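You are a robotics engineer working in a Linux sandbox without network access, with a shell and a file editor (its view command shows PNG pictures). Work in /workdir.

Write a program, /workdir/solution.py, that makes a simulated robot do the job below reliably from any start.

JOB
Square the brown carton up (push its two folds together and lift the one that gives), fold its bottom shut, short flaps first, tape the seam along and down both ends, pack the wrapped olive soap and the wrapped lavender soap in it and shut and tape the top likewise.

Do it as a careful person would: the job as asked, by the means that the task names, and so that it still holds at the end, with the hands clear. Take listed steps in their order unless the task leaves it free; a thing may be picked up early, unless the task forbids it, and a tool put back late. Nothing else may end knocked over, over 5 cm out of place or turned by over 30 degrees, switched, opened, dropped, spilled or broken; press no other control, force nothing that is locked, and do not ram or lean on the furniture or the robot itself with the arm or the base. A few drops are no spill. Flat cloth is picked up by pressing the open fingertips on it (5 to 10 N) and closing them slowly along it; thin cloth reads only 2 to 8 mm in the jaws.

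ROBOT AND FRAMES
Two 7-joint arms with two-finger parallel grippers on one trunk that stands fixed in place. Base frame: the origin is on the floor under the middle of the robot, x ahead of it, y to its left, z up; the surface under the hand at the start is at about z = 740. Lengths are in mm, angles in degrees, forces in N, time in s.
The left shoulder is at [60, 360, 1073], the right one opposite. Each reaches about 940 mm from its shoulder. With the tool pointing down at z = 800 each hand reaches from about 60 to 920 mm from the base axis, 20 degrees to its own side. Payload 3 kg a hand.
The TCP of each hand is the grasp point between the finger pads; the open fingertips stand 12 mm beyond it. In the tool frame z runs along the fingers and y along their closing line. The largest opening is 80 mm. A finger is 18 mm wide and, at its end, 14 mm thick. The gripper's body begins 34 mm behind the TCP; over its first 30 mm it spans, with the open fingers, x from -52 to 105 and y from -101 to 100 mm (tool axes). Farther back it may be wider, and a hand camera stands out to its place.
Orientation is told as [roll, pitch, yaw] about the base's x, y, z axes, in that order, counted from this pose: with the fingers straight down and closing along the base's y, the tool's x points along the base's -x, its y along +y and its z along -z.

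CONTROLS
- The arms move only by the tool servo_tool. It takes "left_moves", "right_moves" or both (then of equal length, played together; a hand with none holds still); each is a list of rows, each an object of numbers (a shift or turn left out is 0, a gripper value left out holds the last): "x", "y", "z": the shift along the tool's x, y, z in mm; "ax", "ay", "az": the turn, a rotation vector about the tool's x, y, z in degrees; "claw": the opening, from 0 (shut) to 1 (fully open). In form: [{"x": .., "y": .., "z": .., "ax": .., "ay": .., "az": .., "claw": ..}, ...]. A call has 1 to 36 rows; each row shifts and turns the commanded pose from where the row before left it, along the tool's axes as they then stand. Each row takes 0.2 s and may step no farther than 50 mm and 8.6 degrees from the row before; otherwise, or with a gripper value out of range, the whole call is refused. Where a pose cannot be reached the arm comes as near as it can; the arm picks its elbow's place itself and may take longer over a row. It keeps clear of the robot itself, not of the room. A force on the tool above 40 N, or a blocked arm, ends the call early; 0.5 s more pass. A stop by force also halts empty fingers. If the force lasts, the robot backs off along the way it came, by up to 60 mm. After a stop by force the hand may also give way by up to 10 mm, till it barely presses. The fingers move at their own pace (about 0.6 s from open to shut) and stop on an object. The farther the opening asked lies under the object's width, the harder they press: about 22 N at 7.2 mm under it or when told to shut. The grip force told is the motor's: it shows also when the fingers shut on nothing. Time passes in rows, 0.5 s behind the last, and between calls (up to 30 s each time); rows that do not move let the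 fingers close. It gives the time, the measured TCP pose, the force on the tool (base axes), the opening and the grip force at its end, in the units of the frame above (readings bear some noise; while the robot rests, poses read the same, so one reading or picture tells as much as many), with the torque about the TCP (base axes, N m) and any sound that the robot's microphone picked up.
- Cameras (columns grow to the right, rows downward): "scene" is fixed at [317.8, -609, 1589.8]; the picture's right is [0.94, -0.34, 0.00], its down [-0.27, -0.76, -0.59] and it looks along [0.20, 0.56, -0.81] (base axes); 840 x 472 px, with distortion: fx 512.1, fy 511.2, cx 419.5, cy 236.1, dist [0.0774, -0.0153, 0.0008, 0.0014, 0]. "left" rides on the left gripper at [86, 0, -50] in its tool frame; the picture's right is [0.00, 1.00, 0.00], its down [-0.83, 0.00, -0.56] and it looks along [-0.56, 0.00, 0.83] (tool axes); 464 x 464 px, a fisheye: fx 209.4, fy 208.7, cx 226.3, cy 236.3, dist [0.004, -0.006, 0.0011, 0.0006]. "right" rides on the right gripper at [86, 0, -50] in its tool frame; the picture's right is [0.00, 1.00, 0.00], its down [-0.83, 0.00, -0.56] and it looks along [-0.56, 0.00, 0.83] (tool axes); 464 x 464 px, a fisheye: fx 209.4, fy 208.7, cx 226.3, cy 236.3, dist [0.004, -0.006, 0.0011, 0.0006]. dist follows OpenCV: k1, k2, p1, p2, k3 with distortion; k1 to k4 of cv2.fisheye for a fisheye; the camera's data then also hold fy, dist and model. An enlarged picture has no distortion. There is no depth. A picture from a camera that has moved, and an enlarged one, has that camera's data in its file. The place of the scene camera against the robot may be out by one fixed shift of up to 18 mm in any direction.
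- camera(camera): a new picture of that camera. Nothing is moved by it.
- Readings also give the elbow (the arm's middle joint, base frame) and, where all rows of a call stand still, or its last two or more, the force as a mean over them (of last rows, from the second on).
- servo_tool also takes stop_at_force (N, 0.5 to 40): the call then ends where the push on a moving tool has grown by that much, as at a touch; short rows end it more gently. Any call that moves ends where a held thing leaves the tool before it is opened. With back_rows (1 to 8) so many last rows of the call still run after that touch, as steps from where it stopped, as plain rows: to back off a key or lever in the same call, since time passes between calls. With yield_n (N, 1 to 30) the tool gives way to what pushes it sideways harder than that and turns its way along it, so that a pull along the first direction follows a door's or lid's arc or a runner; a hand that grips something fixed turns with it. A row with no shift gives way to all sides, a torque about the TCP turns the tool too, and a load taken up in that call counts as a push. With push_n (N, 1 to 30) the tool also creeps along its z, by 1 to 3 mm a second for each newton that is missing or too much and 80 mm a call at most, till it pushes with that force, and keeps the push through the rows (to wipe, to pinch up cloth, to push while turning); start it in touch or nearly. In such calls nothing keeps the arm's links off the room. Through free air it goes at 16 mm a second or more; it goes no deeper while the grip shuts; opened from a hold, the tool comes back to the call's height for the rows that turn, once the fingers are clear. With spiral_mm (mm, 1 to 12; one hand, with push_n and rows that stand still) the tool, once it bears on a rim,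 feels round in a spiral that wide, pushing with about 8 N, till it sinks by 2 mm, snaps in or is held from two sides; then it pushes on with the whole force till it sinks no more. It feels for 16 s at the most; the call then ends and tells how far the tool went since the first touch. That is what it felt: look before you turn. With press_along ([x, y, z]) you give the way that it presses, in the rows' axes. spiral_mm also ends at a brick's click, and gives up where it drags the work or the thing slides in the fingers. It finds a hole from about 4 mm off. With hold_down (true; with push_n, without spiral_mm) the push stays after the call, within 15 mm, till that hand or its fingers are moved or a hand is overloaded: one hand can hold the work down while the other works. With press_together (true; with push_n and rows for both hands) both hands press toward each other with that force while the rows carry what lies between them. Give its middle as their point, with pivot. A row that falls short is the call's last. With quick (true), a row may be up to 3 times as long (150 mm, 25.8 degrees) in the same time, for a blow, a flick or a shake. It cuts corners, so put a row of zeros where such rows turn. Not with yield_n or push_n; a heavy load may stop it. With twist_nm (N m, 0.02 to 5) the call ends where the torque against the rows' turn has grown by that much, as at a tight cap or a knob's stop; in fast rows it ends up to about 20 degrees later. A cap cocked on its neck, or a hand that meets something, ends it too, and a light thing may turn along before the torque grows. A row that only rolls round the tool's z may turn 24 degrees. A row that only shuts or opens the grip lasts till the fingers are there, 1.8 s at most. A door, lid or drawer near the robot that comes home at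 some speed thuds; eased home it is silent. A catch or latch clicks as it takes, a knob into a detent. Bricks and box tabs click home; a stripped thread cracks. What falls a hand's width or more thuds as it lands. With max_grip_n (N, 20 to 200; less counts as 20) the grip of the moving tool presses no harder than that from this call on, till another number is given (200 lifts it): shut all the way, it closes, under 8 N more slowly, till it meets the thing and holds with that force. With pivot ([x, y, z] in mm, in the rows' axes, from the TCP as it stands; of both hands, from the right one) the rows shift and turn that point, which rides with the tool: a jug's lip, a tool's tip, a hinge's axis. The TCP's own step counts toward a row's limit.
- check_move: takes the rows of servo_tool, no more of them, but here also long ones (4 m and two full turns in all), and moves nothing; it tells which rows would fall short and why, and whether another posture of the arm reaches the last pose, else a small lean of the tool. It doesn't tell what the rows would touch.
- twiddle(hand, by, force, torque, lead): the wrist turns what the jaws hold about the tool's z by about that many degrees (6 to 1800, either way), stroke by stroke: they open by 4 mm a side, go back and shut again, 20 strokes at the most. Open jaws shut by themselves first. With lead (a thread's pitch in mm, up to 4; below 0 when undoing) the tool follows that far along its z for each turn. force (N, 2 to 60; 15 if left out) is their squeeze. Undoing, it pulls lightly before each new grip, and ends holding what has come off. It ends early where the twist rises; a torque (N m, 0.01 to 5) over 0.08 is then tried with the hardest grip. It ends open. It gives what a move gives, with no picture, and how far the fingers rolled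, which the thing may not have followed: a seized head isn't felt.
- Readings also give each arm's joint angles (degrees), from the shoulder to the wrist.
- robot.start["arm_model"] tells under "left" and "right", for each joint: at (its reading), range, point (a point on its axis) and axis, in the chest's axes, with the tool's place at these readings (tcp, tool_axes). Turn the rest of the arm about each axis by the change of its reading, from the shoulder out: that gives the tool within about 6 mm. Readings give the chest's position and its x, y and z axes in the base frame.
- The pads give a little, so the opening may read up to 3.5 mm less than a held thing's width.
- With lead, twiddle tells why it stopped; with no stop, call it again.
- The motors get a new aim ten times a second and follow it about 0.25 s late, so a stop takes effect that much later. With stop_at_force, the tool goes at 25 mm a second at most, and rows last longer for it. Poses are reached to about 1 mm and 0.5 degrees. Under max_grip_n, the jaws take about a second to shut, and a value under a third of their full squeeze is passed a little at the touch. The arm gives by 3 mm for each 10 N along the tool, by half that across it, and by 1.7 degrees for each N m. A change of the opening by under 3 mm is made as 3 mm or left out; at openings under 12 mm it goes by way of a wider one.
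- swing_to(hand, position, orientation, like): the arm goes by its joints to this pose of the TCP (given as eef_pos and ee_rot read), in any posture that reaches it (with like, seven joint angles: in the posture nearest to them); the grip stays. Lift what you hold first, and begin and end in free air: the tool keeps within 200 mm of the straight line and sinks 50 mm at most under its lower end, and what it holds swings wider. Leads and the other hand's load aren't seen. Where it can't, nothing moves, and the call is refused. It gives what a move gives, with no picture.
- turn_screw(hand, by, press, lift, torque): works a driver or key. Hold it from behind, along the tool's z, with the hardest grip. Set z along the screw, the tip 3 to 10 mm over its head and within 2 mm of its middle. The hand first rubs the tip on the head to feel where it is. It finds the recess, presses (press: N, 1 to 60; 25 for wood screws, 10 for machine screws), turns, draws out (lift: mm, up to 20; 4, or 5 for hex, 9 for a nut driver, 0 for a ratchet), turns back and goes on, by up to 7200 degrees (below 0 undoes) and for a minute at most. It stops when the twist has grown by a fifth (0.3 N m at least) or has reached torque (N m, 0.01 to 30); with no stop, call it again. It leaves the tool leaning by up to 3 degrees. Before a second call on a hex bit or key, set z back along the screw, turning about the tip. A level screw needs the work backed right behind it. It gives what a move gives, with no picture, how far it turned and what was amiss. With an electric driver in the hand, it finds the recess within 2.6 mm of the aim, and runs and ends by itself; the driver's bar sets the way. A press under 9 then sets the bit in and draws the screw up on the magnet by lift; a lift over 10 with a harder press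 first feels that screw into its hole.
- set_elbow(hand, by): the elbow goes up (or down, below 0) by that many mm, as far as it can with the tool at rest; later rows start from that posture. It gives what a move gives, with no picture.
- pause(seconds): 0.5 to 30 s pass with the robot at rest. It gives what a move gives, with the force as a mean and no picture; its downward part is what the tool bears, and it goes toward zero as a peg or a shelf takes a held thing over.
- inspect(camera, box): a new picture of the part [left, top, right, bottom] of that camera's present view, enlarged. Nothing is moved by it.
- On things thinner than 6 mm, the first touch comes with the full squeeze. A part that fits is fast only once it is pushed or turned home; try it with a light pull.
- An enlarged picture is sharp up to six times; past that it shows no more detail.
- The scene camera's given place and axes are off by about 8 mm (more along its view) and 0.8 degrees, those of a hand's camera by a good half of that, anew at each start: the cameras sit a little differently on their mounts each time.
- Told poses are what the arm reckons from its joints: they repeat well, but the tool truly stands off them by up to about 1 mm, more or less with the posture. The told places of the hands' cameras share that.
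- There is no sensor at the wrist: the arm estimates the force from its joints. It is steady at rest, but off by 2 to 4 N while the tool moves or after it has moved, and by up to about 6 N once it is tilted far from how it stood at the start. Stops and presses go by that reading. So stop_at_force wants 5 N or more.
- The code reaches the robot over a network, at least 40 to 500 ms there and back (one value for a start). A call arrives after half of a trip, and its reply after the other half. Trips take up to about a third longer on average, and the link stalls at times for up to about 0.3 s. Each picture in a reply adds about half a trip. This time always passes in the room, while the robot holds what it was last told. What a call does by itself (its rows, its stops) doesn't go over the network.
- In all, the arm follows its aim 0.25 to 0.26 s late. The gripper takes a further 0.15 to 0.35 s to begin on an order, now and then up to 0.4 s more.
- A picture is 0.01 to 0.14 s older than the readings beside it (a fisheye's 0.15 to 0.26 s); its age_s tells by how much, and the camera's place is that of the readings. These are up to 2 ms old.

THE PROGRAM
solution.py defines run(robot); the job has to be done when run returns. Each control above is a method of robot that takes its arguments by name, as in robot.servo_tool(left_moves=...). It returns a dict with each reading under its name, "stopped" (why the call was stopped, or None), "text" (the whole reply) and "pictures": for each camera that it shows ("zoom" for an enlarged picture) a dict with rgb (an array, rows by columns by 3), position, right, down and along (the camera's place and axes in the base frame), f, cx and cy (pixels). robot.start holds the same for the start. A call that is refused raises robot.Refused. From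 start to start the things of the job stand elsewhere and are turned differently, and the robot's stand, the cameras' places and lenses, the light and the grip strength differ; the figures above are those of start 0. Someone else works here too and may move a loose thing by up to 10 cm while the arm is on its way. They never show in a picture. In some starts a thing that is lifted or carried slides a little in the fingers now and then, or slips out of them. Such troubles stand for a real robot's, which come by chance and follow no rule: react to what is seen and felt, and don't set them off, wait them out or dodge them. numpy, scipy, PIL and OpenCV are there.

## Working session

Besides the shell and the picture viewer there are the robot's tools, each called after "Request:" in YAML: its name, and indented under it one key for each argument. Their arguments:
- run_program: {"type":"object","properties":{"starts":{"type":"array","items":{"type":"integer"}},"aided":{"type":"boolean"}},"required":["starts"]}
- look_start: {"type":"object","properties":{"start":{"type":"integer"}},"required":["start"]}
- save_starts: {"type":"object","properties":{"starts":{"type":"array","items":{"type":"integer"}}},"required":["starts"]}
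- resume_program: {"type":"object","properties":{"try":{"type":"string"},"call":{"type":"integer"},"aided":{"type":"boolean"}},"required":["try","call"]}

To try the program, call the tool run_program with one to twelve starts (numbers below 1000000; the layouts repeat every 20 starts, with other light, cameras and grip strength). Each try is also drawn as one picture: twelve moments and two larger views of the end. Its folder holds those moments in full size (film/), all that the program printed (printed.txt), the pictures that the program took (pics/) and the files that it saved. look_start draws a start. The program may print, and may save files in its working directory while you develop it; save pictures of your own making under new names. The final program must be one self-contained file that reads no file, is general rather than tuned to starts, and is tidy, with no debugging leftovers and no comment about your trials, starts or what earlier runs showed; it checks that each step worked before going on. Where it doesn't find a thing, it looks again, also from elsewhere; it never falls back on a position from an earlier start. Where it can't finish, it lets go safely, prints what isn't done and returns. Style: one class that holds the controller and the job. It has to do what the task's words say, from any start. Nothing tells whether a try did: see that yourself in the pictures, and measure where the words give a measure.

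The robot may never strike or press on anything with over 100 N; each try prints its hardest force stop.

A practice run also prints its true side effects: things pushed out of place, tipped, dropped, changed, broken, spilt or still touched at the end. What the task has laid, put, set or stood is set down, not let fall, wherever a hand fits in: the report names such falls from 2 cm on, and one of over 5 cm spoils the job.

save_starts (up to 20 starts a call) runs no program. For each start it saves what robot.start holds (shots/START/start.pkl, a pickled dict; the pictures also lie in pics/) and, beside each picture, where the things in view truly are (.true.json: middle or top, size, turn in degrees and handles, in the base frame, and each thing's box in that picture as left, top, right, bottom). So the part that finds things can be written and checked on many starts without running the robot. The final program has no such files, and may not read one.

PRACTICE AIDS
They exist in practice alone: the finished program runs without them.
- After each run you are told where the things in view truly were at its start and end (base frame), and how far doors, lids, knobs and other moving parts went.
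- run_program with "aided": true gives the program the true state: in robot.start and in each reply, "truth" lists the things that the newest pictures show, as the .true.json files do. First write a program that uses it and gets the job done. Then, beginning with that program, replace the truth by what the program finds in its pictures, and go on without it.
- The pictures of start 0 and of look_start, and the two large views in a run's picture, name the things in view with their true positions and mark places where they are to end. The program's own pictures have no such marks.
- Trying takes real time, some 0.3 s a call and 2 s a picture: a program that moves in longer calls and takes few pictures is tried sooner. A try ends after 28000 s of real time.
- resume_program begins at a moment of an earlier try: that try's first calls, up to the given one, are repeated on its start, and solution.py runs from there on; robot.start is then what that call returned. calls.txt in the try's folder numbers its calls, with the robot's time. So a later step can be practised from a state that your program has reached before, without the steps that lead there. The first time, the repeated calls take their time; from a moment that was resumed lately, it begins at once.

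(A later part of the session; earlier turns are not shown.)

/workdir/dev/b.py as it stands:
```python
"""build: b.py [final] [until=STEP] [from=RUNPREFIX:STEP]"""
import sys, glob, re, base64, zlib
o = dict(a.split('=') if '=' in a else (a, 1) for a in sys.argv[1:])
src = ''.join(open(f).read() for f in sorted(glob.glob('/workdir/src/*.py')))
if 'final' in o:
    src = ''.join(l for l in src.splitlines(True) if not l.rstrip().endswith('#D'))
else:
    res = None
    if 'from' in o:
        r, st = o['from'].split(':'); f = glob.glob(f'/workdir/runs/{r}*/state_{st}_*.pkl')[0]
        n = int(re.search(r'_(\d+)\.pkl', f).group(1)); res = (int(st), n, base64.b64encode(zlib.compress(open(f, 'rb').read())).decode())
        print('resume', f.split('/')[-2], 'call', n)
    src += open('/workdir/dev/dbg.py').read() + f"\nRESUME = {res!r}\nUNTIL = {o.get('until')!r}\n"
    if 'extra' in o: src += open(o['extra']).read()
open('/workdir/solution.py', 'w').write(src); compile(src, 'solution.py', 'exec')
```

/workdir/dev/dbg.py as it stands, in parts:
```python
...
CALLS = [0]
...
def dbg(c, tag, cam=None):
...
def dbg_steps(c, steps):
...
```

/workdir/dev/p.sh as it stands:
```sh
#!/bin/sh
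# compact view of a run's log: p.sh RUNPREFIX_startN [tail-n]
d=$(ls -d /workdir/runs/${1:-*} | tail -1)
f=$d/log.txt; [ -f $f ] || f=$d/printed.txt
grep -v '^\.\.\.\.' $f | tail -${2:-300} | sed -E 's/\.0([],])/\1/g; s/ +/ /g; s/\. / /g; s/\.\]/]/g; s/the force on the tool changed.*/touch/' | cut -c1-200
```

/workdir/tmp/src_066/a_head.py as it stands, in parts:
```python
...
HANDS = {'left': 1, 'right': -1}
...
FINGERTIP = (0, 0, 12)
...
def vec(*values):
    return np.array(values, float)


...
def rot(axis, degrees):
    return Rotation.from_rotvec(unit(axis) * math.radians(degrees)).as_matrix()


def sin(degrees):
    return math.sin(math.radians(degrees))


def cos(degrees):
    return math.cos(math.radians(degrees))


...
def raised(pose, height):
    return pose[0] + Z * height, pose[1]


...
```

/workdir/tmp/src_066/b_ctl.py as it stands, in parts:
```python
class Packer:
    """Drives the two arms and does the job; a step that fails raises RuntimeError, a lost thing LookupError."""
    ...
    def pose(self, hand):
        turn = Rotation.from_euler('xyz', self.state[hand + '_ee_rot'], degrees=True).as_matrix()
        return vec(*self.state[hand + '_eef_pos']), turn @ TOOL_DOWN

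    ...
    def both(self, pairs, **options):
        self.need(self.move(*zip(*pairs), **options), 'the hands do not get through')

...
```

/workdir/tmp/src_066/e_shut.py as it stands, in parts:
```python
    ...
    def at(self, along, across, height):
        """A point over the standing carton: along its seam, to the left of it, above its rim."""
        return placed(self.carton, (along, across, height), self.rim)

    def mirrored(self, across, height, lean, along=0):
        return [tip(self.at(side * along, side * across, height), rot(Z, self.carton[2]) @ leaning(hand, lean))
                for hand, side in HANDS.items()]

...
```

View /workdir/tmp/a.jpg

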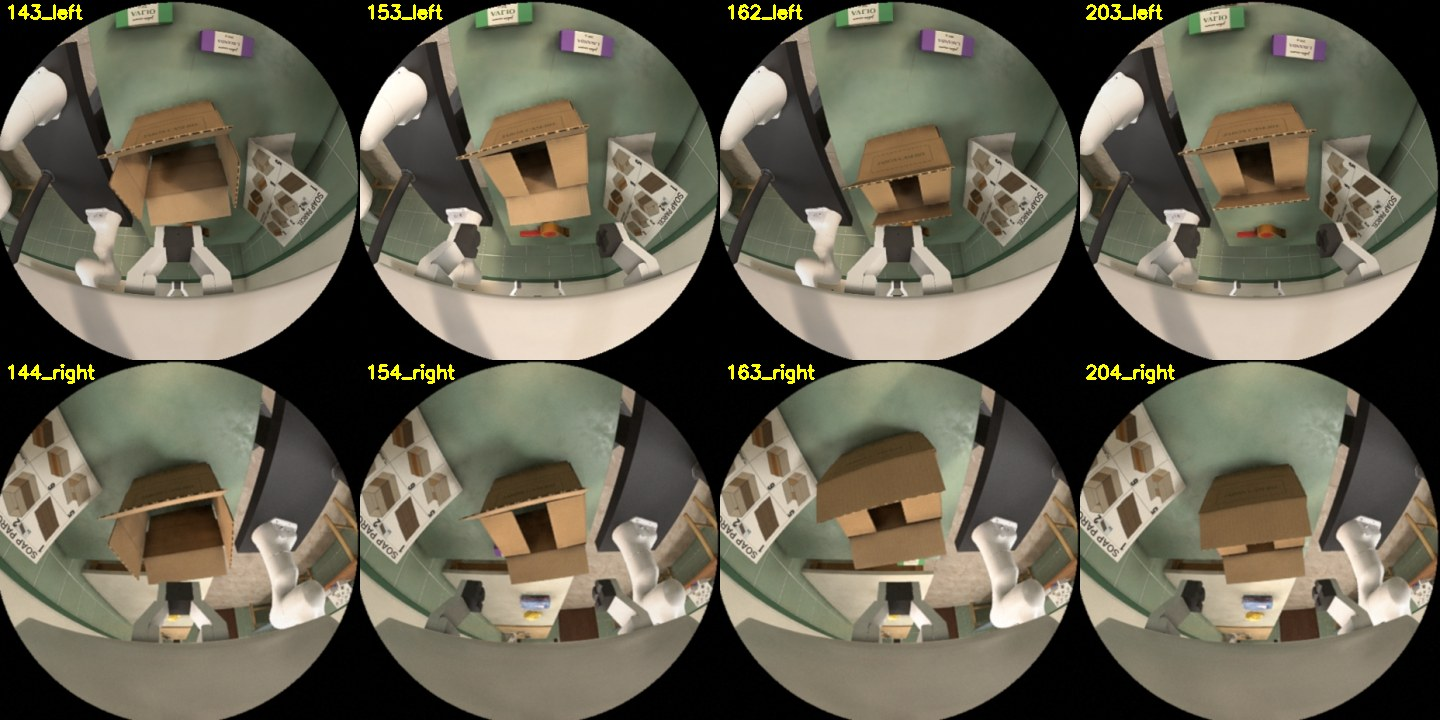

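```bash
cd /workdir; cat dev/dbg.py; cat tmp/x_drop.py; ls runs/066_start59
```

```text
import json as _json
np.set_printoptions(precision=1, suppress=True, linewidth=200)
TRUTH = {}
import builtins as _b
def print(*a, **k):
    if 'Fake' in globals(): return _b.print(*a, **k)
    with open('log.txt', 'a') as f: _b.print(*a, file=f)
CALLS = [0]


def dbg_reply(c, control, reply):
    CALLS[0] += 1
    if control in ('servo_tool', 'swing_to'):
        with open('q.txt', 'a') as f: _b.print(CALLS[0], control[:5], round(c.state['clock'], 1), *[f"{h[0]} {c.pose(h)[0].round().astype(int).tolist()} {np.round(c.state[h + '_joint angles']).astype(int).tolist()} {round(c.width(h))}" for h in HANDS], file=f)
    for ln in reply.get('text', '').split('\n'):
        if ln and not ln.startswith(('clock', 'left_', 'right_', 'chest', 'left joints', 'right joints', 'stopped', 'taken', 'stops so far')) and 'times; it has' not in ln and 'hardest press' not in ln and not ln.startswith('heard: rip'):
            print('   >>', CALLS[0], ln[:160])
    if reply.get('stopped'): print('   STOP', CALLS[0], reply['stopped'][:300 if 'limit' in reply['stopped'] else 75], 'FL', c.force('left').round(), 'FR', c.force('right').round())
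    t = reply.get('truth')
    if t and control == 'camera':
        for x in (t['things'] if isinstance(t, dict) else t): TRUTH[x['name']] = x


def dbg_true(name):
    x = TRUTH.get(name)
    return None if x is None else vec(*x['centre'][:2], x['yaw'])


def dbg(c, tag, cam=None):
    s = f"[{CALLS[0]}|{c.state['clock']:.0f}s] {tag}"
    if cam and 'truth' in c.robot.start:
        TRUTH.clear(); c.call('camera', camera=cam); T = TRUTH
        g = lambda n: T.get('brown carton ' + n, {}).get('now', float('nan'))
        k = T.get('brown carton', {})
        s += f" C {k.get('centre')} y{k.get('yaw')} t{k.get('tilt')} W{g('right wall'):.0f}"
        for e in ('bottom', 'top'):
            s += f" {e[0]}:" + ','.join(f"{g(w + ' ' + e + ' flap'):.0f}" for w in ('left', 'right', 'front', 'back'))
    print(s, 'FL', c.force('left').round(), 'FR', c.force('right').round())


def dbg_q(c, tag):
    print(tag, *[f"{h[0]} {c.pose(h)[0].round()} q{np.round(c.state[h + '_joint angles']).astype(int)}" for h in HANDS])


def dbg_save(c, stage):
    d = {}
    for k, v in c.__dict__.items():
        if k in ('robot', 'state', 'heard'): continue
        d[k] = v
    import pickle
    STEP[0] += 1
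    pickle.dump(d, open(f'state_{STEP[0]}_{CALLS[0]}.pkl', 'wb'))
    print(f'== {STEP[0]} {stage} call {CALLS[0]}')


def dbg_flat(c):
    t = dbg_true('brown carton')
    if t is not None:
        t[:2] = placed(t, (75, 0, 0))[:2]; print('flat', c.carton, 'err', wrap(c.carton - t))
    else: print('flat', c.carton)


def dbg_survey(c):
    dbg_flat(c)
    for n, p in list(c.soaps.items()) + [('gun', c.gun)]:
        t = dbg_true('red tape gun' if n == 'gun' else f'wrapped {n} soap')
        print(n, p, 'err', None if t is None else wrap(p[:3] - t, 180))
    print('spot', c.spot, 'leaflet', dbg_true('leaflet'))
    im = np.dstack([(c.ground > 0) * 160, (c.ground > 0) * 160, (c.obstacles < 0) * 255]).astype(np.uint8)
    for part in flat_shape(c.carton) + [np.vstack(soap_shape(s)) for s in c.soaps.values()] + [placed(c.spot, block((-113, 113), (-78, 78), [0]))]:
        cv2.polylines(im, [cv2.convexHull(cells(part))], True, (255, 255, 255))
    cv2.imwrite('map.png', im[::-1, ::-1])


STEP = [0]


def dbg_steps(c, steps):
    a = 0
    if RESUME:
        import pickle, base64, zlib
        a, CALLS[0], blob = RESUME
        c.__dict__.update(pickle.loads(zlib.decompress(base64.b64decode(blob))))
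    STEP[0] = a
    return steps[a:int(UNTIL) if UNTIL else None]


def dbg_box():
    """true (x, y, yaw) of the standing carton's middle"""
    T = TRUTH; k = T.get('brown carton')
    if not k: return None
    P = [T['brown carton ' + w + ' wall']['centre'] for w in ('left', 'right') if 'brown carton ' + w + ' wall' in T]
    if len(P) < 2:
        if 'brown carton back wall' not in T: return None
        P = [k['centre'], T['brown carton back wall']['centre']]
    return vec(*np.mean(P, 0)[:2], k['yaw'])


def dbg_standing(c, found, grade):
    t = dbg_box(); g = lambda n: TRUTH.get('brown carton ' + n, {}).get('now', float('nan'))
    s = '' if t is None else f"err {wrap(found[:3] - t, 180)} W{g('right wall'):.0f}" + ''.join(f" {e[0]}:" + ','.join(f"{g(w + ' ' + e + ' flap'):.0f}" for w in ('left', 'right', 'front', 'back')) for e in ('bottom', 'top'))
    print(f'[{CALLS[0]}] standing', found, round(grade, 2), s)


def dbg_gun(c, tag):
    s = ''
    if 'truth' in c.robot.start:
        TRUTH.pop('red tape gun', None); c.call('camera', camera='right'); g = TRUTH.get('red tape gun'); p, R = c.pose('right'); R = R @ rot(Y, GUN_LEAN)
        if g:
            a, b = vec(*g['centre']), vec(*g['handles'][0]); d = R.T @ (a - b); turn = math.degrees(math.atan2(d[1], -d[0])) - 10.1
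            roll = a + R @ rot(Z, -turn) @ rot(Y, math.degrees(math.atan2(d[2], -d[0]))) @ vec(-141.3, -50.3, 3); K = rot(Z, c.carton[2]); O = c.at(0, 0, 0)
            s = f"true {K.T @ (roll - O)} in-hand {R.T @ (roll - p) - TOOL_DOWN @ (vec(*GUN_ROLLER) - GUN_GRIP)} turn {turn:.1f} pitch {math.degrees(math.atan2(d[2], -d[0])):.1f}"
    print(f'[{CALLS[0]}] {tag}', s, 'FR', c.force('right').round(), 'FL', c.force('left').round(), 'w', c.width('right'), ''.join(s[0] for s in c.heard))


def dbg_fail(c, e):
    import traceback
    _b.print('FAILED', e); print('FAILED', e, [f.name for f in traceback.extract_tb(e.__traceback__)][1:]); dbg_q(c, 'q')

_work = Packer.work
def _w(c):
    _work(c)
    if STEP[0] < 4: return
    k = int(c.gun_home[0] * 7 + c.gun_home[1] * 3) % 7
    for n in range(3):
        at = (2.4, 2.1, 2.6, 3.0, 3.7, -2.5, -3.0)[(k + 3 * n) % 7]
        print('== DROP at', at, CALLS[0])
        try:
            c.go('right', c.shifted('right', 0, -200, 0)); c.swing('left', c.holding(-85, 0, 140), elbow_out=20); c.hold_flaps(-85, 70)
            dbg(c, 'held', 'right')
            c.see_gun(); c.pick_gun(); c.carry_gun(c.gun, c.gun, c.lying_beside())
            way = [*c.standing_up(), c.roller(145, -68, 0, -110, 25), c.roller(145, -68, 0)] if at > 0 else [*c.standing_up(), c.roller(-130, -10, 10, -165, 18), c.roller(-165, -15, 20)]
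            if at < 0: c.go('left', c.holding(-85, 0, 30), c.holding(-55, 140, 60), c.holding(80, 190, 70), step=20)
            at = abs(at)
            i, f = int(at), at % 1; a, b = way[i], way[i + 1]
            c.go('right', *way[:i + 1], (a[0] + f * (b[0] - a[0]), a[1] @ Rotation.from_rotvec(f * Rotation.from_matrix(a[1].T @ b[1]).as_rotvec()).as_matrix()), step=22)
            c.jaws(80, 'right'); c.go('right', (c.pose('right')[0] - 40 * c.pose('right')[1][:, 2], c.pose('right')[1])); c.jaws(0, 'right')
            c.call('inspect', camera='scene', box=[100, 20, 700, 420])
            c.rise(); c.persist(c.return_gun, tries=3); c.regain(60, 90)
            print('RECOVERED', CALLS[0])
        except (RuntimeError, LookupError) as e:
            dbg_fail(c, e); break
Packer.work = _w
calls.txt
film
film.png
log.txt
map.png
pics
printed.txt
q.txt
solution.py
state_1_13.pkl
state_2_45.pkl
state_3_84.pkl
```

```bash
cd /workdir; cat > tmp/x_long.py <<'E'

def _w(c):
    dbg_steps(c, []); CALLS[0] = 127
    c.aim = {h: c.pose(h) for h in HANDS}
    c.carton = vec(447.8, 175.8, 16.0)
    def pushing(angle):
        radius = 48 - angle / 20
        return c.mirrored(76 - radius * sin(angle) + 8 * cos(angle), radius * cos(angle) + 6 * sin(angle), 25)
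    def rep(tag):
        K = rot(Z, c.carton[2]); O = c.at(0, 0, 0)
        dbg(c, tag + ' ' + str([(K.T @ (c.pose(h)[0] + c.pose(h)[1] @ FINGERTIP - O)).round().tolist() for h in HANDS]), 'right')
    c.both([c.mirrored(165, 130, 25), c.mirrored(160, 48, 25)], opening=0); rep('start')
    for a in (140, 120, 100):
        c.both([c.mirrored(a, 48, 25)], step=7, loaded=True); rep(f'across {a}')
    for a in (0, 12, 24, 36, 54, 72, 90):
        c.both([pushing(a)], step=7, loaded=True); rep(f'angle {a}')
Packer.work = _w
E
python3 dev/b.py from=066_start59:3 extra=tmp/x_long.py
```

```text
resume 066_start59 call 84
```

Request:
resume_program:
  try: "066_start59"
  call: 127
  aided: true

```text
start 59: the program ran to its end; ended at 246 s after 22 calls; force stops 1, the hardest at 40 N; side effects: parcel back bottom is still touched; parcel front bottom is still touched; picture: runs/067_start59/film.png
truly, at the start (base frame, mm): brown carton middle [343.0, -5.0, 742.0], turned -92.0 degrees; wrapped olive soap middle [578.0, 201.0, 760.0], turned 100.0 degrees; brown carton inside top [298.0, -4.0, 818.0], turned -92.0 degrees; wrapped lavender soap middle [444.0, 174.0, 760.0], turned -167.0 degrees; brown carton front top flap middle [432.0, -9.0, 742.0], turned to 0.0 degrees (shut 90.0, open 0.0); brown carton left top flap middle [429.0, 26.0, 748.0], turned to 0.0 degrees (shut 90.0, open 0.0); brown carton back top flap middle [426.0, -159.0, 751.0], turned to 0.0 degrees (shut 90.0, open 0.0); brown carton left wall middle [344.0, 30.0, 748.0], turned to 2.0 degrees (shut 90.0, open 0.0); brown carton back wall middle [337.0, -155.0, 751.0], turned to 178.0 degrees (shut 90.0, open 0.0); brown carton right top flap middle [420.0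, -194.0, 744.0], turned to -0.0 degrees (shut 90.0, open 0.0); brown carton right wall middle [335.0, -190.0, 744.0], turned to 2.0 degrees (shut 90.0, open 0.0); brown carton left bottom flap middle [260.0, 33.0, 748.0], turned to 0.0 degrees (shut 90.0, open 0.0); brown carton front bottom flap middle [254.0, -2.0, 742.0], turned to 0.0 degrees (shut 90.0, open 0.0); brown carton back bottom flap middle [248.0, -151.0, 751.0], turned to 0.0 degrees (shut 90.0, open 0.0); brown carton right bottom flap middle [250.0, -187.0, 744.0], turned to -0.0 degrees (shut 90.0, open 0.0)
truly, at the end (base frame, mm): brown carton middle [472.0, 99.0, 866.0], turned 16.0 degrees; wrapped olive soap middle [381.0, 510.0, 760.0], turned 180.0 degrees; brown carton inside top [451.0, 173.0, 911.0], turned 16.0 degrees; wrapped lavender soap middle [561.0, 441.0, 760.0], turned 180.0 degrees; brown carton front bottom flap middle [461.0, 136.0, 921.0], turned to 83.6 degrees (shut 90.0, open 0.0); brown carton back bottom flap middle [445.0, 212.0, 921.0], turned to 83.4 degrees (shut 90.0, open 0.0); brown carton back wall middle [434.0, 248.0, 866.0], turned to 92.0 degrees (shut 90.0, open 0.0); brown carton left bottom flap middle [382.0, 152.0, 914.0], turned to 89.5 degrees (shut 90.0, open 0.0); brown carton right bottom flap middle [523.0, 195.0, 914.0], turned to 89.5 degrees (shut 90.0, open 0.0); brown carton left wall middle [345.0, 143.0, 866.0], turned to 88.0 degrees (shut 90.0, open 0.0); brown carton back top flap middle [434.0, 248.0, 778.0], turned to 0.9 degrees (shut 90.0, open 0.0); brown carton front top flap middle [472.0, 99.0, 778.0], turned to 0.5 degrees (shut 90.0, open 0.0); brown carton left top flap middle [345.0, 143.0, 781.0], turned to 0.0 degrees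 (shut 90.0, open 0.0); brown carton right top flap middle [561.0, 204.0, 781.0], turned to 0.0 degrees (shut 90.0, open 0.0); leaflet middle [829.0, -21.0, 873.0], turned -75.0 degrees
truly, parts that move: brown carton front top flap turns from 90 (shut) to 0 (open) degrees: 0 at the start, 0 to 1.3 on the way, 0.5 at the end; brown carton left top flap turns from 90 (shut) to 0 (open) degrees: 0 at the start, 0 to 0 on the way, 0 at the end; brown carton back top flap turns from 90 (shut) to 0 (open) degrees: 0 at the start, -0.4 to 1 on the way, 0.9 at the end; brown carton left wall turns from 90 (shut) to 0 (open) degrees: 2 at the start, 2 to 135 on the way, 88 at the end; brown carton back wall turns from 90 (shut) to 0 (open) degrees: 178 at the start, 45 to 178 on the way, 92 at the end; brown carton right top flap turns from 90 (shut) to 0 (open) degrees: -0 at the start, -0 to -0 on the way, 0 at the end; brown carton right wall turns from 90 (shut) to 0 (open) degrees: 2 at the start, 2 to 135 on the way, 88 at the end; brown carton left bottom flap turns from 90 (shut) to 0 (open) degrees: 0 at the start, 0 to 164.7 on the way, 89.5 at the end
```

```bash
cd /workdir; sh dev/p.sh 067; cat runs/067*/q.txt | cut -c1-160
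```

```text
128 servo 233.1 l [402, 335, 976] [0, -30, -4, 166, 33, 44, -102] 0 r [493, 17, 977] [38, 8, -1, 125, 36, 43, -95] 0
130 servo 235.1 l [408, 315, 976] [2, -29, -2, 165, 35, 42, -100] 0 r [488, 35, 976] [39, 10, 0, 124, 35, 42, -93] 0
132 servo 236.4 l [414, 296, 976] [4, -28, 0, 164, 37, 41, -98] 0 r [483, 55, 976] [40, 11, 1, 123, 35, 41, -91] 0
134 servo 237.6 l [419, 277, 975] [6, -26, 1, 164, 39, 39, -97] 0 r [477, 73, 976] [41, 12, 2, 121, 35, 41, -89] 0
136 servo 238.9 l [424, 263, 976] [7, -25, 2, 163, 40, 38, -95] 0 r [473, 87, 975] [42, 13, 2, 120, 34, 40, -87] 0
138 servo 239.9 l [426, 254, 976] [8, -24, 3, 162, 41, 37, -94] 0 r [470, 98, 975] [42, 14, 3, 119, 34, 40, -86] 0
140 servo 241.0 l [429, 244, 973] [9, -23, 4, 162, 42, 36, -94] 0 r [468, 106, 972] [42, 14, 3, 118, 34, 40, -86] 0
142 servo 242.0 l [431, 236, 969] [10, -22, 4, 161, 43, 35, -94] 0 r [466, 114, 969] [43, 15, 3, 118, 34, 39, -85] 0
144 servo 243.3 l [435, 225, 960] [12, -19, 5, 160, 45, 32, -94] 0 r [463, 125, 961] [44, 17, 4, 117, 34, 38, -84] 0
146 servo 244.5 l [437, 217, 949] [13, -16, 5, 160, 48, 30, -96] 0 r [460, 133, 949] [44, 19, 4, 116, 34, 36, -84] 0
148 servo 246.2 l [438, 213, 937] [35, -15, -16, 160, 42, 24, -92] 0 r [459, 138, 938] [44, 20, 5, 116, 35, 35, -85] 0
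ls: cannot access '/workdir/runs/067': No such file or directory
grep: /printed.txt: No such file or directory
```

```bash
cd /workdir; sh dev/p.sh 067_start59
```

```text
[128|233s] start [[0, 160, 48], [-1, -160, 49]] C [467, 102, 866] y15.0 t90 W88 b:85,89,-39,-40 t:0,0,1,0 FL [-1 0 0] FR [-0 -1 -2]
[130|235s] across 140 [[0, 140, 48], [0, -141, 48]] C [467, 102, 866] y15.0 t90 W88 b:85,89,-39,-40 t:0,0,1,0 FL [-2 2 -0] FR [-1 -0 -4]
[132|236s] across 120 [[1, 120, 48], [0, -121, 48]] C [467, 102, 866] y16.0 t90 W88 b:85,89,-32,-31 t:0,0,0,0 FL [-2 2 -1] FR [-0 -0 -3]
[134|238s] across 100 [[0, 100, 47], [-0, -102, 48]] C [468, 102, 881] y16.0 t90 W87 b:85,89,-22,-21 t:0,0,1,0 FL [-1 3 -2] FR [ 1 -1 -1]
[136|239s] angle 0 [[1, 86, 48], [-0, -87, 47]] C [466, 100, 877] y16.0 t89 W88 b:85,89,3,-2 t:0,0,1,0 FL [-2 6 -2] FR [ 2 -4 -2]
[138|240s] angle 12 [[1, 76, 48], [0, -76, 47]] C [465, 100, 877] y15.0 t89 W88 b:85,89,17,14 t:0,0,1,0 FL [-2 6 -2] FR [ 2 -5 -3]
[140|241s] angle 24 [[1, 66, 45], [0, -68, 44]] C [465, 100, 876] y14.0 t89 W89 b:86,89,30,28 t:0,0,1,0 FL [-3 7 -2] FR [ 1 -7 -3]
[142|242s] angle 36 [[1, 57, 41], [1, -59, 41]] C [464, 98, 874] y14.0 t88 W89 b:87,89,42,38 t:0,0,1,0 FL [-3 8 -1] FR [ 2 -8 -2]
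[144|243s] angle 54 [[1, 46, 32], [0, -48, 33]] C [472, 98, 866] y16.0 t90 W88 b:88,89,51,46 t:0,0,1,0 FL [-4 6 3] FR [ 1 -6 1]
[146|244s] angle 72 [[1, 37, 21], [0, -39, 21]] C [472, 98, 866] y16.0 t90 W88 b:89,89,65,62 t:0,0,1,0 FL [-2 6 4] FR [-1 -6 2]
[148|246s] angle 90 [[1, 34, 9], [0, -35, 10]] C [472, 99, 866] y16.0 t90 W88 b:90,90,84,83 t:0,0,0,1 FL [-4 3 10] FR [ 1 -4 6]
```

```bash
cd /workdir; cat > tmp/x_long.py <<'E'

def _w(c):
    dbg_steps(c, []); CALLS[0] = 127
    c.aim = {h: c.pose(h) for h in HANDS}
    c.carton = vec(447.8, 175.8 - 7, 16.0)
    def mir(*a):
        l, r = c.mirrored(*a); return [raised(l, -3), raised(r, 3)]
    def pushing(angle):
        radius = max(46 - angle / 10, 41)
        return mir(76 - radius * sin(angle) + 9 * cos(angle), radius * cos(angle) + 6 * sin(angle), min(angle / 2, 25))
    def rep(tag):
        K = rot(Z, c.carton[2]); O = c.at(0, 0, 0)
        dbg(c, tag + ' ' + str([(K.T @ (c.pose(h)[0] + c.pose(h)[1] @ FINGERTIP - O)).round().tolist() for h in HANDS]), 'right')
    c.both([mir(165, 130, 0), mir(160, 44, 0)], opening=0); rep('start')
    for a in (130, 115, 100):
        c.both([mir(a, 44, 0)], step=7, loaded=True); rep(f'across {a}')
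    for a in (0, 12, 24, 36, 54, 72, 90):
        c.both([pushing(a)], step=7, loaded=True); rep(f'angle {a}')
    c.both([pushing(angle) for angle in (80, 65, 50, 30)] + [c.mirrored(100, 130, 25)], step=12, loaded=True); rep('up')
Packer.work = _w
E
python3 dev/b.py from=066_start59:3 extra=tmp/x_long.py
```

```text
resume 066_start59 call 84
```

Request:
resume_program:
  try: "066_start59"
  call: 127
  aided: true

```text
start 59: the program ran to its end; ended at 248 s after 24 calls; force stops 0; side effects: none; picture: runs/068_start59/film.png
truly, at the start (base frame, mm): brown carton middle [343.0, -5.0, 742.0], turned -92.0 degrees; wrapped olive soap middle [578.0, 201.0, 760.0], turned 100.0 degrees; brown carton inside top [298.0, -4.0, 818.0], turned -92.0 degrees; wrapped lavender soap middle [444.0, 174.0, 760.0], turned -167.0 degrees; brown carton front top flap middle [432.0, -9.0, 742.0], turned to 0.0 degrees (shut 90.0, open 0.0); brown carton left top flap middle [429.0, 26.0, 748.0], turned to 0.0 degrees (shut 90.0, open 0.0); brown carton back top flap middle [426.0, -159.0, 751.0], turned to 0.0 degrees (shut 90.0, open 0.0); brown carton left wall middle [344.0, 30.0, 748.0], turned to 2.0 degrees (shut 90.0, open 0.0); brown carton back wall middle [337.0, -155.0, 751.0], turned to 178.0 degrees (shut 90.0, open 0.0); brown carton right top flap middle [420.0, -194.0, 744.0], turned to -0.0 degrees (shut 90.0, open 0.0); brown carton right wall middle [335.0, -190.0, 744.0], turned to 2.0 degrees (shut 90.0, open 0.0); brown carton left bottom flap middle [260.0, 33.0, 748.0], turned to 0.0 degrees (shut 90.0, open 0.0); brown carton front bottom flap middle [254.0, -2.0, 742.0], turned to 0.0 degrees (shut 90.0, open 0.0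); brown carton back bottom flap middle [248.0, -151.0, 751.0], turned to 0.0 degrees (shut 90.0, open 0.0); brown carton right bottom flap middle [250.0, -187.0, 744.0], turned to -0.0 degrees (shut 90.0, open 0.0)
truly, at the end (base frame, mm): brown carton middle [477.0, 78.0, 866.0], turned 16.0 degrees; wrapped olive soap middle [381.0, 510.0, 760.0], turned 180.0 degrees; brown carton inside top [456.0, 152.0, 911.0], turned 16.0 degrees; wrapped lavender soap middle [561.0, 441.0, 760.0], turned 180.0 degrees; brown carton front bottom flap middle [470.0, 102.0, 946.0], turned to 41.1 degrees (shut 90.0, open 0.0); brown carton back bottom flap middle [443.0, 206.0, 949.0], turned to 34.1 degrees (shut 90.0, open 0.0); brown carton left bottom flap middle [386.0, 131.0, 915.0], turned to 87.0 degrees (shut 90.0, open 0.0); brown carton right bottom flap middle [528.0, 173.0, 914.0], turned to 88.8 degrees (shut 90.0, open 0.0); brown carton back wall middle [437.0, 226.0, 866.0], turned to 90.9 degrees (shut 90.0, open 0.0); brown carton left wall middle [350.0, 122.0, 866.0], turned to 89.1 degrees (shut 90.0, open 0.0); brown carton right wall middle [565.0, 183.0, 866.0], turned to 89.1 degrees (shut 90.0, open 0.0); brown carton front top flap middle [477.0, 78.0, 778.0], turned to 0.4 degrees (shut 90.0, open 0.0); brown carton back top flap middle [437.0, 225.0, 778.0], turned to 1.4 degrees (shut 90.0, open 0.0); brown carton left top flap middle [350.0, 122.0, 782.0], turned to 0.0 degrees (shut 90.0, open 0.0); leaflet middle [829.0, -21.0, 873.0], turned -75.0 degrees
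truly, parts that move: brown carton front top flap turns from 90 (shut) to 0 (open) degrees: 0 at the start, -0.7 to 7.3 on the way, 0.4 at the end; brown carton left top flap turns from 90 (shut) to 0 (open) degrees: 0 at the start, 0 to 0 on the way, 0 at the end; brown carton back top flap turns from 90 (shut) to 0 (open) degrees: 0 at the start, -10.6 to 6.3 on the way, 1.4 at the end; brown carton left wall turns from 90 (shut) to 0 (open) degrees: 2 at the start, 2 to 89.5 on the way, 89.1 at the end; brown carton back wall turns from 90 (shut) to 0 (open) degrees: 178 at the start, 90.5 to 178 on the way, 90.9 at the end; brown carton right top flap turns from 90 (shut) to 0 (open) degrees: -0 at the start, -0 to -0 on the way, 0 at the end; brown carton right wall turns from 90 (shut) to 0 (open) degrees: 2 at the start, 2 to 89.5 on the way, 89.1 at the end; brown carton left bottom flap turns from 90 (shut) to 0 (open) degrees: 0 at the start, 0 to 89.3 on the way, 87 at the end
```

```bash
cd /workdir; sh dev/p.sh 068_start59; tail -5 runs/068*/q.txt | cut -c1-160
```

```text
[128|233s] start [[1, 160, 42], [-0, -160, 48]] C [467, 102, 866] y15.0 t90 W88 b:85,89,-39,-40 t:0,0,1,0 FL [-2 -0 1] FR [-1 -0 -1]
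[130|234s] across 130 [[1, 130, 42], [-0, -131, 48]] C [470, 93, 866] y16.0 t90 W87 b:85,89,-33,-37 t:0,0,2,-1 FL [-2 5 4] FR [-1 -1 -2]
[132|236s] across 115 [[1, 116, 46], [0, -116, 55]] C [472, 85, 866] y16.0 t90 W87 b:85,89,-14,-31 t:0,0,7,-7 FL [-6 10 13] FR [-2 -9 14]
[134|237s] across 100 [[1, 101, 44], [-0, -101, 47]] C [479, 68, 866] y16.0 t90 W88 b:85,89,17,-33 t:0,0,3,-10 FL [-2 7 8] FR [ 1 -3 -0]
[136|238s] angle 0 [[1, 86, 48], [-0, -87, 49]] C [482, 60, 866] y16.0 t90 W89 b:86,89,38,-28 t:0,0,4,-11 FL [-5 8 10] FR [ 0 -3 0]
[138|239s] angle 12 [[0, 76, 42], [-0, -76, 48]] C [481, 67, 866] y16.0 t90 W89 b:87,89,41,-16 t:0,0,0,2 FL [-0 3 1] FR [ 1 -4 0]
[140|240s] angle 24 [[1, 67, 38], [-0, -68, 45]] C [479, 72, 866] y16.0 t90 W89 b:87,89,44,-7 t:0,0,0,1 FL [-2 5 -1] FR [ 2 -5 -1]
[142|241s] angle 36 [[1, 59, 35], [0, -59, 41]] C [479, 75, 867] y16.0 t90 W89 b:87,89,50,10 t:0,0,0,2 FL [-2 5 1] FR [ 0 -6 -1]
[144|242s] angle 54 [[1, 49, 28], [-0, -50, 32]] C [478, 78, 866] y16.0 t90 W89 b:88,89,58,32 t:0,0,0,4 FL [-2 4 5] FR [ 1 -5 1]
[146|243s] angle 72 [[1, 41, 18], [0, -42, 22]] C [477, 80, 866] y16.0 t90 W90 b:88,89,69,55 t:0,0,-0,6 FL [-3 4 9] FR [ 1 -7 3]
[148|244s] angle 90 [[1, 36, 9], [1, -37, 10]] C [477, 81, 866] y16.0 t90 W90 b:89,89,84,77 t:0,0,-1,6 FL [-4 4 17] FR [ 0 -5 4]
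[150|248s] up [[0, 100, 130], [1, -100, 129]] C [477, 78, 866] y16.0 t90 W89 b:87,89,41,34 t:0,0,0,1 FL [-1 -1 -2] FR [-0 -1 -4]
142 servo 241.1 l [432, 229, 964] [7, -20, 11, 160, 34, 35, -84] 0 r [465, 108, 969] [36, 16, 12, 117, 19, 40, -74] 0
144 servo 242.2 l [434, 221, 955] [12, -18, 6, 160, 47, 32, -95] 0 r [463, 116, 960] [32, 17, 15, 118, 30, 37, -83] 0
146 servo 243.2 l [436, 213, 946] [13, -16, 6, 160, 49, 30, -97] 0 r [461, 124, 950] [33, 18, 15, 118, 29, 35, -82] 0
148 servo 244.3 l [438, 209, 937] [14, -14, 6, 159, 51, 28, -98] 0 r [460, 129, 938] [33, 20, 15, 117, 29, 34, -82] 0
150 servo 247.7 l [419, 270, 1058] [3, -36, 3, 158, 31, 53, -87] 0 r [477, 68, 1057] [30, 5, 12, 118, 29, 49, -82] 0
```

```bash
cd /workdir; python3 - <<'E'
s=open('/workdir/tmp/x_long.py').read()
s=s.replace("radius = max(46 - angle / 10, 41)","radius = 41").replace("+ 9 * cos(angle), radius * cos(angle) + 6 * sin(angle), min(angle / 2, 25))","+ 6 * cos(angle), radius * cos(angle) + 4 * sin(angle), max(50 - angle / 2, 25))")
s=s.replace("mir(165, 130, 0), mir(160, 44, 0)","mir(165, 130, 50), mir(160, 41, 50)").replace("mir(a, 44, 0)","mir(a, 41, 50)").replace("(130, 115, 100)","(120, 108, 96)")
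s=s.replace("    c.both([pushing(angle) for angle in (80, 65, 50, 30)]","    c.both([mir(32, 0, 25)], step=2, loaded=True); rep('down')\n    c.both([pushing(angle) for angle in (80, 65, 50, 30)]")
open('/workdir/tmp/x_long.py','w').write(s)
E
python3 dev/b.py from=066_start59:3 extra=tmp/x_long.py
```

```text
resume 066_start59 call 84
```

Request:
resume_program:
  try: "066_start59"
  call: 127
  aided: true

```text
start 59: the program ran to its end; ended at 251 s after 26 calls; force stops 0; side effects: none; picture: runs/069_start59/film.png
truly, at the start (base frame, mm): brown carton middle [343.0, -5.0, 742.0], turned -92.0 degrees; wrapped olive soap middle [578.0, 201.0, 760.0], turned 100.0 degrees; brown carton inside top [298.0, -4.0, 818.0], turned -92.0 degrees; wrapped lavender soap middle [444.0, 174.0, 760.0], turned -167.0 degrees; brown carton front top flap middle [432.0, -9.0, 742.0], turned to 0.0 degrees (shut 90.0, open 0.0); brown carton left top flap middle [429.0, 26.0, 748.0], turned to 0.0 degrees (shut 90.0, open 0.0); brown carton back top flap middle [426.0, -159.0, 751.0], turned to 0.0 degrees (shut 90.0, open 0.0); brown carton left wall middle [344.0, 30.0, 748.0], turned to 2.0 degrees (shut 90.0, open 0.0); brown carton back wall middle [337.0, -155.0, 751.0], turned to 178.0 degrees (shut 90.0, open 0.0); brown carton right top flap middle [420.0, -194.0, 744.0], turned to -0.0 degrees (shut 90.0, open 0.0); brown carton right wall middle [335.0, -190.0, 744.0], turned to 2.0 degrees (shut 90.0, open 0.0); brown carton left bottom flap middle [260.0, 33.0, 748.0], turned to 0.0 degrees (shut 90.0, open 0.0); brown carton front bottom flap middle [254.0, -2.0, 742.0], turned to 0.0 degrees (shut 90.0, open 0.0); brown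 carton back bottom flap middle [248.0, -151.0, 751.0], turned to 0.0 degrees (shut 90.0, open 0.0); brown carton right bottom flap middle [250.0, -187.0, 744.0], turned to -0.0 degrees (shut 90.0, open 0.0)
truly, at the end (base frame, mm): brown carton middle [470.0, 89.0, 866.0], turned 15.0 degrees; wrapped olive soap middle [381.0, 510.0, 760.0], turned 180.0 degrees; brown carton inside top [450.0, 163.0, 911.0], turned 15.0 degrees; wrapped lavender soap middle [561.0, 441.0, 760.0], turned 180.0 degrees; brown carton front bottom flap middle [463.0, 116.0, 944.0], turned to 45.8 degrees (shut 90.0, open 0.0); brown carton back bottom flap middle [442.0, 211.0, 942.0], turned to 48.7 degrees (shut 90.0, open 0.0); brown carton left bottom flap middle [381.0, 145.0, 915.0], turned to 88.0 degrees (shut 90.0, open 0.0); brown carton right bottom flap middle [523.0, 183.0, 914.0], turned to 88.9 degrees (shut 90.0, open 0.0); brown carton back wall middle [435.0, 239.0, 866.0], turned to 91.6 degrees (shut 90.0, open 0.0); brown carton left wall middle [344.0, 136.0, 866.0], turned to 88.4 degrees (shut 90.0, open 0.0); brown carton right wall middle [561.0, 192.0, 866.0], turned to 88.4 degrees (shut 90.0, open 0.0); brown carton front top flap middle [469.0, 90.0, 778.0], turned to 2.0 degrees (shut 90.0, open 0.0); brown carton back top flap middle [435.0, 239.0, 778.0], turned to -0.6 degrees (shut 90.0, open 0.0); brown carton left top flap middle [344.0, 136.0, 782.0], turned to 0.0 degrees (shut 90.0, open 0.0); brown carton right top flap middle [561.0, 192.0, 782.0], turned to 0.0 degrees (shut 90.0, open 0.0); leaflet middle [829.0, -21.0, 873.0], turned -75.0 degrees
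truly, parts that move: brown carton front top flap turns from 90 (shut) to 0 (open) degrees: 0 at the start, 0 to 4.8 on the way, 2 at the end; brown carton left top flap turns from 90 (shut) to 0 (open) degrees: 0 at the start, 0 to 0 on the way, 0 at the end; brown carton back top flap turns from 90 (shut) to 0 (open) degrees: 0 at the start, -3.2 to 0.7 on the way, -0.6 at the end; brown carton left wall turns from 90 (shut) to 0 (open) degrees: 2 at the start, 2 to 89.3 on the way, 88.4 at the end; brown carton back wall turns from 90 (shut) to 0 (open) degrees: 178 at the start, 90.8 to 178 on the way, 91.6 at the end; brown carton right top flap turns from 90 (shut) to 0 (open) degrees: -0 at the start, -0 to -0 on the way, 0 at the end; brown carton right wall turns from 90 (shut) to 0 (open) degrees: 2 at the start, 2 to 89.3 on the way, 88.4 at the end; brown carton left bottom flap turns from 90 (shut) to 0 (open) degrees: 0 at the start, 0 to 90 on the way, 88 at the end
```

```bash
cd /workdir; sh dev/p.sh 069_start59; sed -n '1p;5p;9p;12p' runs/069*/q.txt | cut -c1-160
```

```text
[128|233s] start [[1, 160, 38], [-0, -161, 44]] C [467, 102, 866] y15.0 t90 W88 b:85,89,-39,-40 t:0,0,1,0 FL [-0 1 -0] FR [-2 -1 -1]
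[130|235s] across 120 [[1, 120, 38], [0, -120, 44]] C [467, 100, 866] y15.0 t89 W87 b:85,89,-38,-36 t:0,0,1,0 FL [-2 2 -1] FR [-1 -2 -4]
[132|236s] across 108 [[1, 109, 38], [1, -109, 44]] C [468, 99, 866] y16.0 t89 W87 b:85,89,-28,-26 t:0,0,1,0 FL [-2 4 -1] FR [ 0 -1 -3]
[134|237s] across 96 [[1, 96, 38], [-0, -97, 44]] C [467, 95, 867] y16.0 t89 W87 b:85,89,-14,-17 t:0,0,1,0 FL [-2 4 -0] FR [ 1 -3 -1]
[136|238s] angle 0 [[1, 83, 38], [1, -84, 44]] C [470, 90, 866] y16.0 t89 W88 b:85,89,9,-7 t:0,0,1,0 FL [-2 5 -1] FR [ 1 -3 0]
[138|239s] angle 12 [[1, 74, 38], [0, -76, 44]] C [471, 84, 869] y14.0 t91 W89 b:86,89,22,1 t:0,0,1,0 FL [-1 5 -0] FR [ 2 -5 -2]
[140|240s] angle 24 [[1, 66, 36], [1, -66, 42]] C [470, 89, 867] y14.0 t90 W89 b:86,89,28,20 t:0,0,1,0 FL [-2 5 -1] FR [ 1 -6 -1]
[142|241s] angle 36 [[1, 58, 33], [1, -59, 39]] C [470, 91, 867] y14.0 t90 W89 b:86,89,36,34 t:0,0,1,1 FL [-3 5 -1] FR [ 2 -8 -3]
[144|242s] angle 54 [[1, 48, 25], [1, -49, 31]] C [469, 91, 866] y14.0 t90 W89 b:88,89,51,51 t:0,0,1,1 FL [-3 7 3] FR [ 2 -6 0]
[146|244s] angle 72 [[1, 41, 16], [1, -42, 21]] C [469, 90, 866] y14.0 t90 W89 b:89,89,65,66 t:0,0,1,0 FL [-5 7 7] FR [ 2 -7 1]
[148|245s] angle 90 [[1, 37, 5], [1, -38, 10]] C [470, 89, 866] y14.0 t90 W89 b:90,90,84,90 t:0,0,2,-0 FL [-7 6 13] FR [-1 -7 6]
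[150|247s] down [[1, 33, 5], [1, -35, 6]] C [471, 86, 866] y14.0 t90 W88 b:90,90,89,90 t:0,0,5,-3 FL [-10 4 26] FR [-1 -5 3]
[152|251s] up [[1, 101, 130], [0, -100, 130]] C [470, 89, 866] y15.0 t90 W88 b:88,89,46,49 t:0,0,2,-1 FL [ 0 0 -2] FR [-0 -1 -3]
128 servo 233.0 l [402, 332, 963] [7, -24, -22, 165, 57, 52, -131] 0 r [494, 5, 969] [36, 11, -7, 127, 69, 55, -126] 0
136 servo 238.2 l [423, 258, 963] [16, -21, -15, 164, 71, 44, -130] 0 r [474, 80, 969] [41, 14, -3, 123, 72, 48, -122] 0
144 servo 242.4 l [434, 220, 953] [15, -18, 3, 161, 46, 30, -94] 0 r [464, 117, 959] [52, 16, -6, 118, 38, 38, -88] 0
150 servo 247.0 l [439, 206, 933] [55, -16, -36, 161, 32, 20, -85] 0 r [459, 131, 934] [54, 20, -7, 116, 40, 37, -89] 0
```

```bash
cd /workdir; python3 - <<'E'
s=open('/workdir/tmp/x_long.py').read()
s=s.replace("radius = 41","radius = np.interp(angle, (-20, 25, 90), (45, 33, 41))")
s=s.replace("mir(160, 41, 50)","mir(160, 43, 50)").replace("mir(a, 41, 50)","mir(a, 43, 50)").replace("(120, 108, 96)","(120, 108)").replace("(0, 12, 24, 36, 54, 72, 90)","(-20, -8, 4, 16, 28, 45, 70, 90)")
s=s.replace("max(50 - angle / 2, 25)","np.interp(angle, (0, 50), (50, 25))")
open('/workdir/tmp/x_long.py','w').write(s)
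E
python3 dev/b.py from=066_start59:3 extra=tmp/x_long.py
```

```text
resume 066_start59 call 84
```

Request:
resume_program:
  try: "066_start59"
  call: 127
  aided: true

```text
start 59: the program ran to its end; ended at 251 s after 26 calls; force stops 0; side effects: none; picture: runs/070_start59/film.png
truly, at the start (base frame, mm): brown carton middle [343.0, -5.0, 742.0], turned -92.0 degrees; wrapped olive soap middle [578.0, 201.0, 760.0], turned 100.0 degrees; brown carton inside top [298.0, -4.0, 818.0], turned -92.0 degrees; wrapped lavender soap middle [444.0, 174.0, 760.0], turned -167.0 degrees; brown carton front top flap middle [432.0, -9.0, 742.0], turned to 0.0 degrees (shut 90.0, open 0.0); brown carton left top flap middle [429.0, 26.0, 748.0], turned to 0.0 degrees (shut 90.0, open 0.0); brown carton back top flap middle [426.0, -159.0, 751.0], turned to 0.0 degrees (shut 90.0, open 0.0); brown carton left wall middle [344.0, 30.0, 748.0], turned to 2.0 degrees (shut 90.0, open 0.0); brown carton back wall middle [337.0, -155.0, 751.0], turned to 178.0 degrees (shut 90.0, open 0.0); brown carton right top flap middle [420.0, -194.0, 744.0], turned to -0.0 degrees (shut 90.0, open 0.0); brown carton right wall middle [335.0, -190.0, 744.0], turned to 2.0 degrees (shut 90.0, open 0.0); brown carton left bottom flap middle [260.0, 33.0, 748.0], turned to 0.0 degrees (shut 90.0, open 0.0); brown carton front bottom flap middle [254.0, -2.0, 742.0], turned to 0.0 degrees (shut 90.0, open 0.0); brown carton back bottom flap middle [248.0, -151.0, 751.0], turned to 0.0 degrees (shut 90.0, open 0.0); brown carton right bottom flap middle [250.0, -187.0, 744.0], turned to -0.0 degrees (shut 90.0, open 0.0)
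truly, at the end (base frame, mm): brown carton middle [475.0, 80.0, 866.0], turned 16.0 degrees; wrapped olive soap middle [381.0, 510.0, 760.0], turned 180.0 degrees; brown carton inside top [454.0, 154.0, 911.0], turned 16.0 degrees; wrapped lavender soap middle [561.0, 441.0, 760.0], turned 180.0 degrees; brown carton front bottom flap middle [468.0, 107.0, 943.0], turned to 46.8 degrees (shut 90.0, open 0.0); brown carton back bottom flap middle [446.0, 202.0, 943.0], turned to 46.4 degrees (shut 90.0, open 0.0); brown carton left bottom flap middle [386.0, 133.0, 914.0], turned to 88.3 degrees (shut 90.0, open 0.0); brown carton right bottom flap middle [527.0, 176.0, 914.0], turned to 88.8 degrees (shut 90.0, open 0.0); brown carton back wall middle [438.0, 229.0, 866.0], turned to 91.9 degrees (shut 90.0, open 0.0); brown carton left wall middle [349.0, 124.0, 866.0], turned to 88.1 degrees (shut 90.0, open 0.0); brown carton right wall middle [564.0, 185.0, 866.0], turned to 88.1 degrees (shut 90.0, open 0.0); brown carton front top flap middle [475.0, 81.0, 778.0], turned to 2.1 degrees (shut 90.0, open 0.0); brown carton back top flap middle [438.0, 230.0, 778.0], turned to -0.8 degrees (shut 90.0, open 0.0); brown carton left top flap middle [349.0, 124.0, 782.0], turned to 0.0 degrees (shut 90.0, open 0.0); brown carton right top flap middle [564.0, 185.0, 782.0], turned to 0.0 degrees (shut 90.0, open 0.0); leaflet middle [829.0, -21.0, 873.0], turned -75.0 degrees
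truly, parts that move: brown carton front top flap turns from 90 (shut) to 0 (open) degrees: 0 at the start, 0 to 7.4 on the way, 2.1 at the end; brown carton left top flap turns from 90 (shut) to 0 (open) degrees: 0 at the start, 0 to 0 on the way, 0 at the end; brown carton back top flap turns from 90 (shut) to 0 (open) degrees: 0 at the start, -5.6 to 0.3 on the way, -0.8 at the end; brown carton left wall turns from 90 (shut) to 0 (open) degrees: 2 at the start, 2 to 89.4 on the way, 88.1 at the end; brown carton back wall turns from 90 (shut) to 0 (open) degrees: 178 at the start, 90.6 to 178 on the way, 91.9 at the end; brown carton right top flap turns from 90 (shut) to 0 (open) degrees: -0 at the start, -0 to -0 on the way, 0 at the end; brown carton right wall turns from 90 (shut) to 0 (open) degrees: 2 at the start, 2 to 89.4 on the way, 88.1 at the end; brown carton left bottom flap turns from 90 (shut) to 0 (open) degrees: 0 at the start, 0 to 90 on the way, 88.3 at the end
```

```bash
cd /workdir; sh dev/p.sh 070_start59
```

```text
[128|233s] start [[1, 160, 40], [0, -160, 47]] C [467, 102, 866] y15.0 t90 W88 b:85,89,-39,-40 t:0,0,1,0 FL [-1 2 0] FR [-2 -1 -0]
[130|235s] across 120 [[1, 120, 40], [0, -120, 46]] C [467, 100, 866] y16.0 t89 W87 b:85,89,-37,-35 t:0,0,1,0 FL [-1 2 -1] FR [-1 -2 -3]
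[132|236s] across 108 [[0, 108, 40], [0, -108, 46]] C [468, 97, 870] y16.0 t89 W87 b:85,89,-27,-28 t:0,0,1,0 FL [-2 4 -1] FR [ 0 -1 -3]
[134|237s] angle -20 [[1, 97, 38], [-0, -98, 43]] C [465, 102, 870] y16.0 t85 W87 b:85,89,-15,-24 t:0,0,1,0 FL [-2 4 -1] FR [ 1 -4 -1]
[136|238s] angle -8 [[1, 89, 38], [0, -89, 44]] C [468, 97, 868] y16.0 t84 W88 b:85,89,3,-20 t:0,0,1,0 FL [-3 5 -1] FR [ 1 -5 -1]
[138|239s] angle 4 [[1, 80, 36], [1, -81, 42]] C [472, 89, 867] y15.0 t85 W89 b:86,89,23,-20 t:0,0,1,0 FL [-1 5 -1] FR [ 2 -6 -1]
[140|240s] angle 16 [[1, 73, 31], [1, -75, 38]] C [474, 83, 866] y15.0 t87 W89 b:86,89,34,-10 t:0,0,1,0 FL [-2 7 -1] FR [ 1 -7 -1]
[142|241s] angle 28 [[1, 67, 28], [1, -67, 35]] C [474, 83, 866] y15.0 t89 W89 b:87,89,41,8 t:0,0,2,0 FL [-3 4 -1] FR [ 3 -7 -1]
[144|242s] angle 45 [[1, 56, 25], [1, -57, 32]] C [475, 83, 866] y16.0 t90 W88 b:88,89,50,32 t:0,0,1,0 FL [-3 7 -1] FR [ 2 -7 -3]
[146|244s] angle 70 [[1, 44, 15], [1, -45, 22]] C [475, 82, 866] y16.0 t90 W88 b:89,89,67,58 t:0,0,2,-1 FL [-4 9 6] FR [ 2 -8 1]
[148|246s] angle 90 [[1, 36, 7], [1, -37, 9]] C [476, 79, 866] y16.0 t90 W88 b:90,90,86,85 t:0,0,5,-3 FL [-8 5 18] FR [ 1 -5 3]
[150|247s] down [[2, 33, 5], [0, -34, 5]] C [477, 75, 866] y16.0 t90 W88 b:90,90,90,90 t:0,0,7,-6 FL [-10 4 24] FR [ 1 -4 2]
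[152|251s] up [[1, 101, 129], [0, -100, 129]] C [475, 80, 866] y16.0 t90 W88 b:88,89,47,46 t:0,0,2,-1 FL [-0 0 -1] FR [ 2 -0 -3]
```

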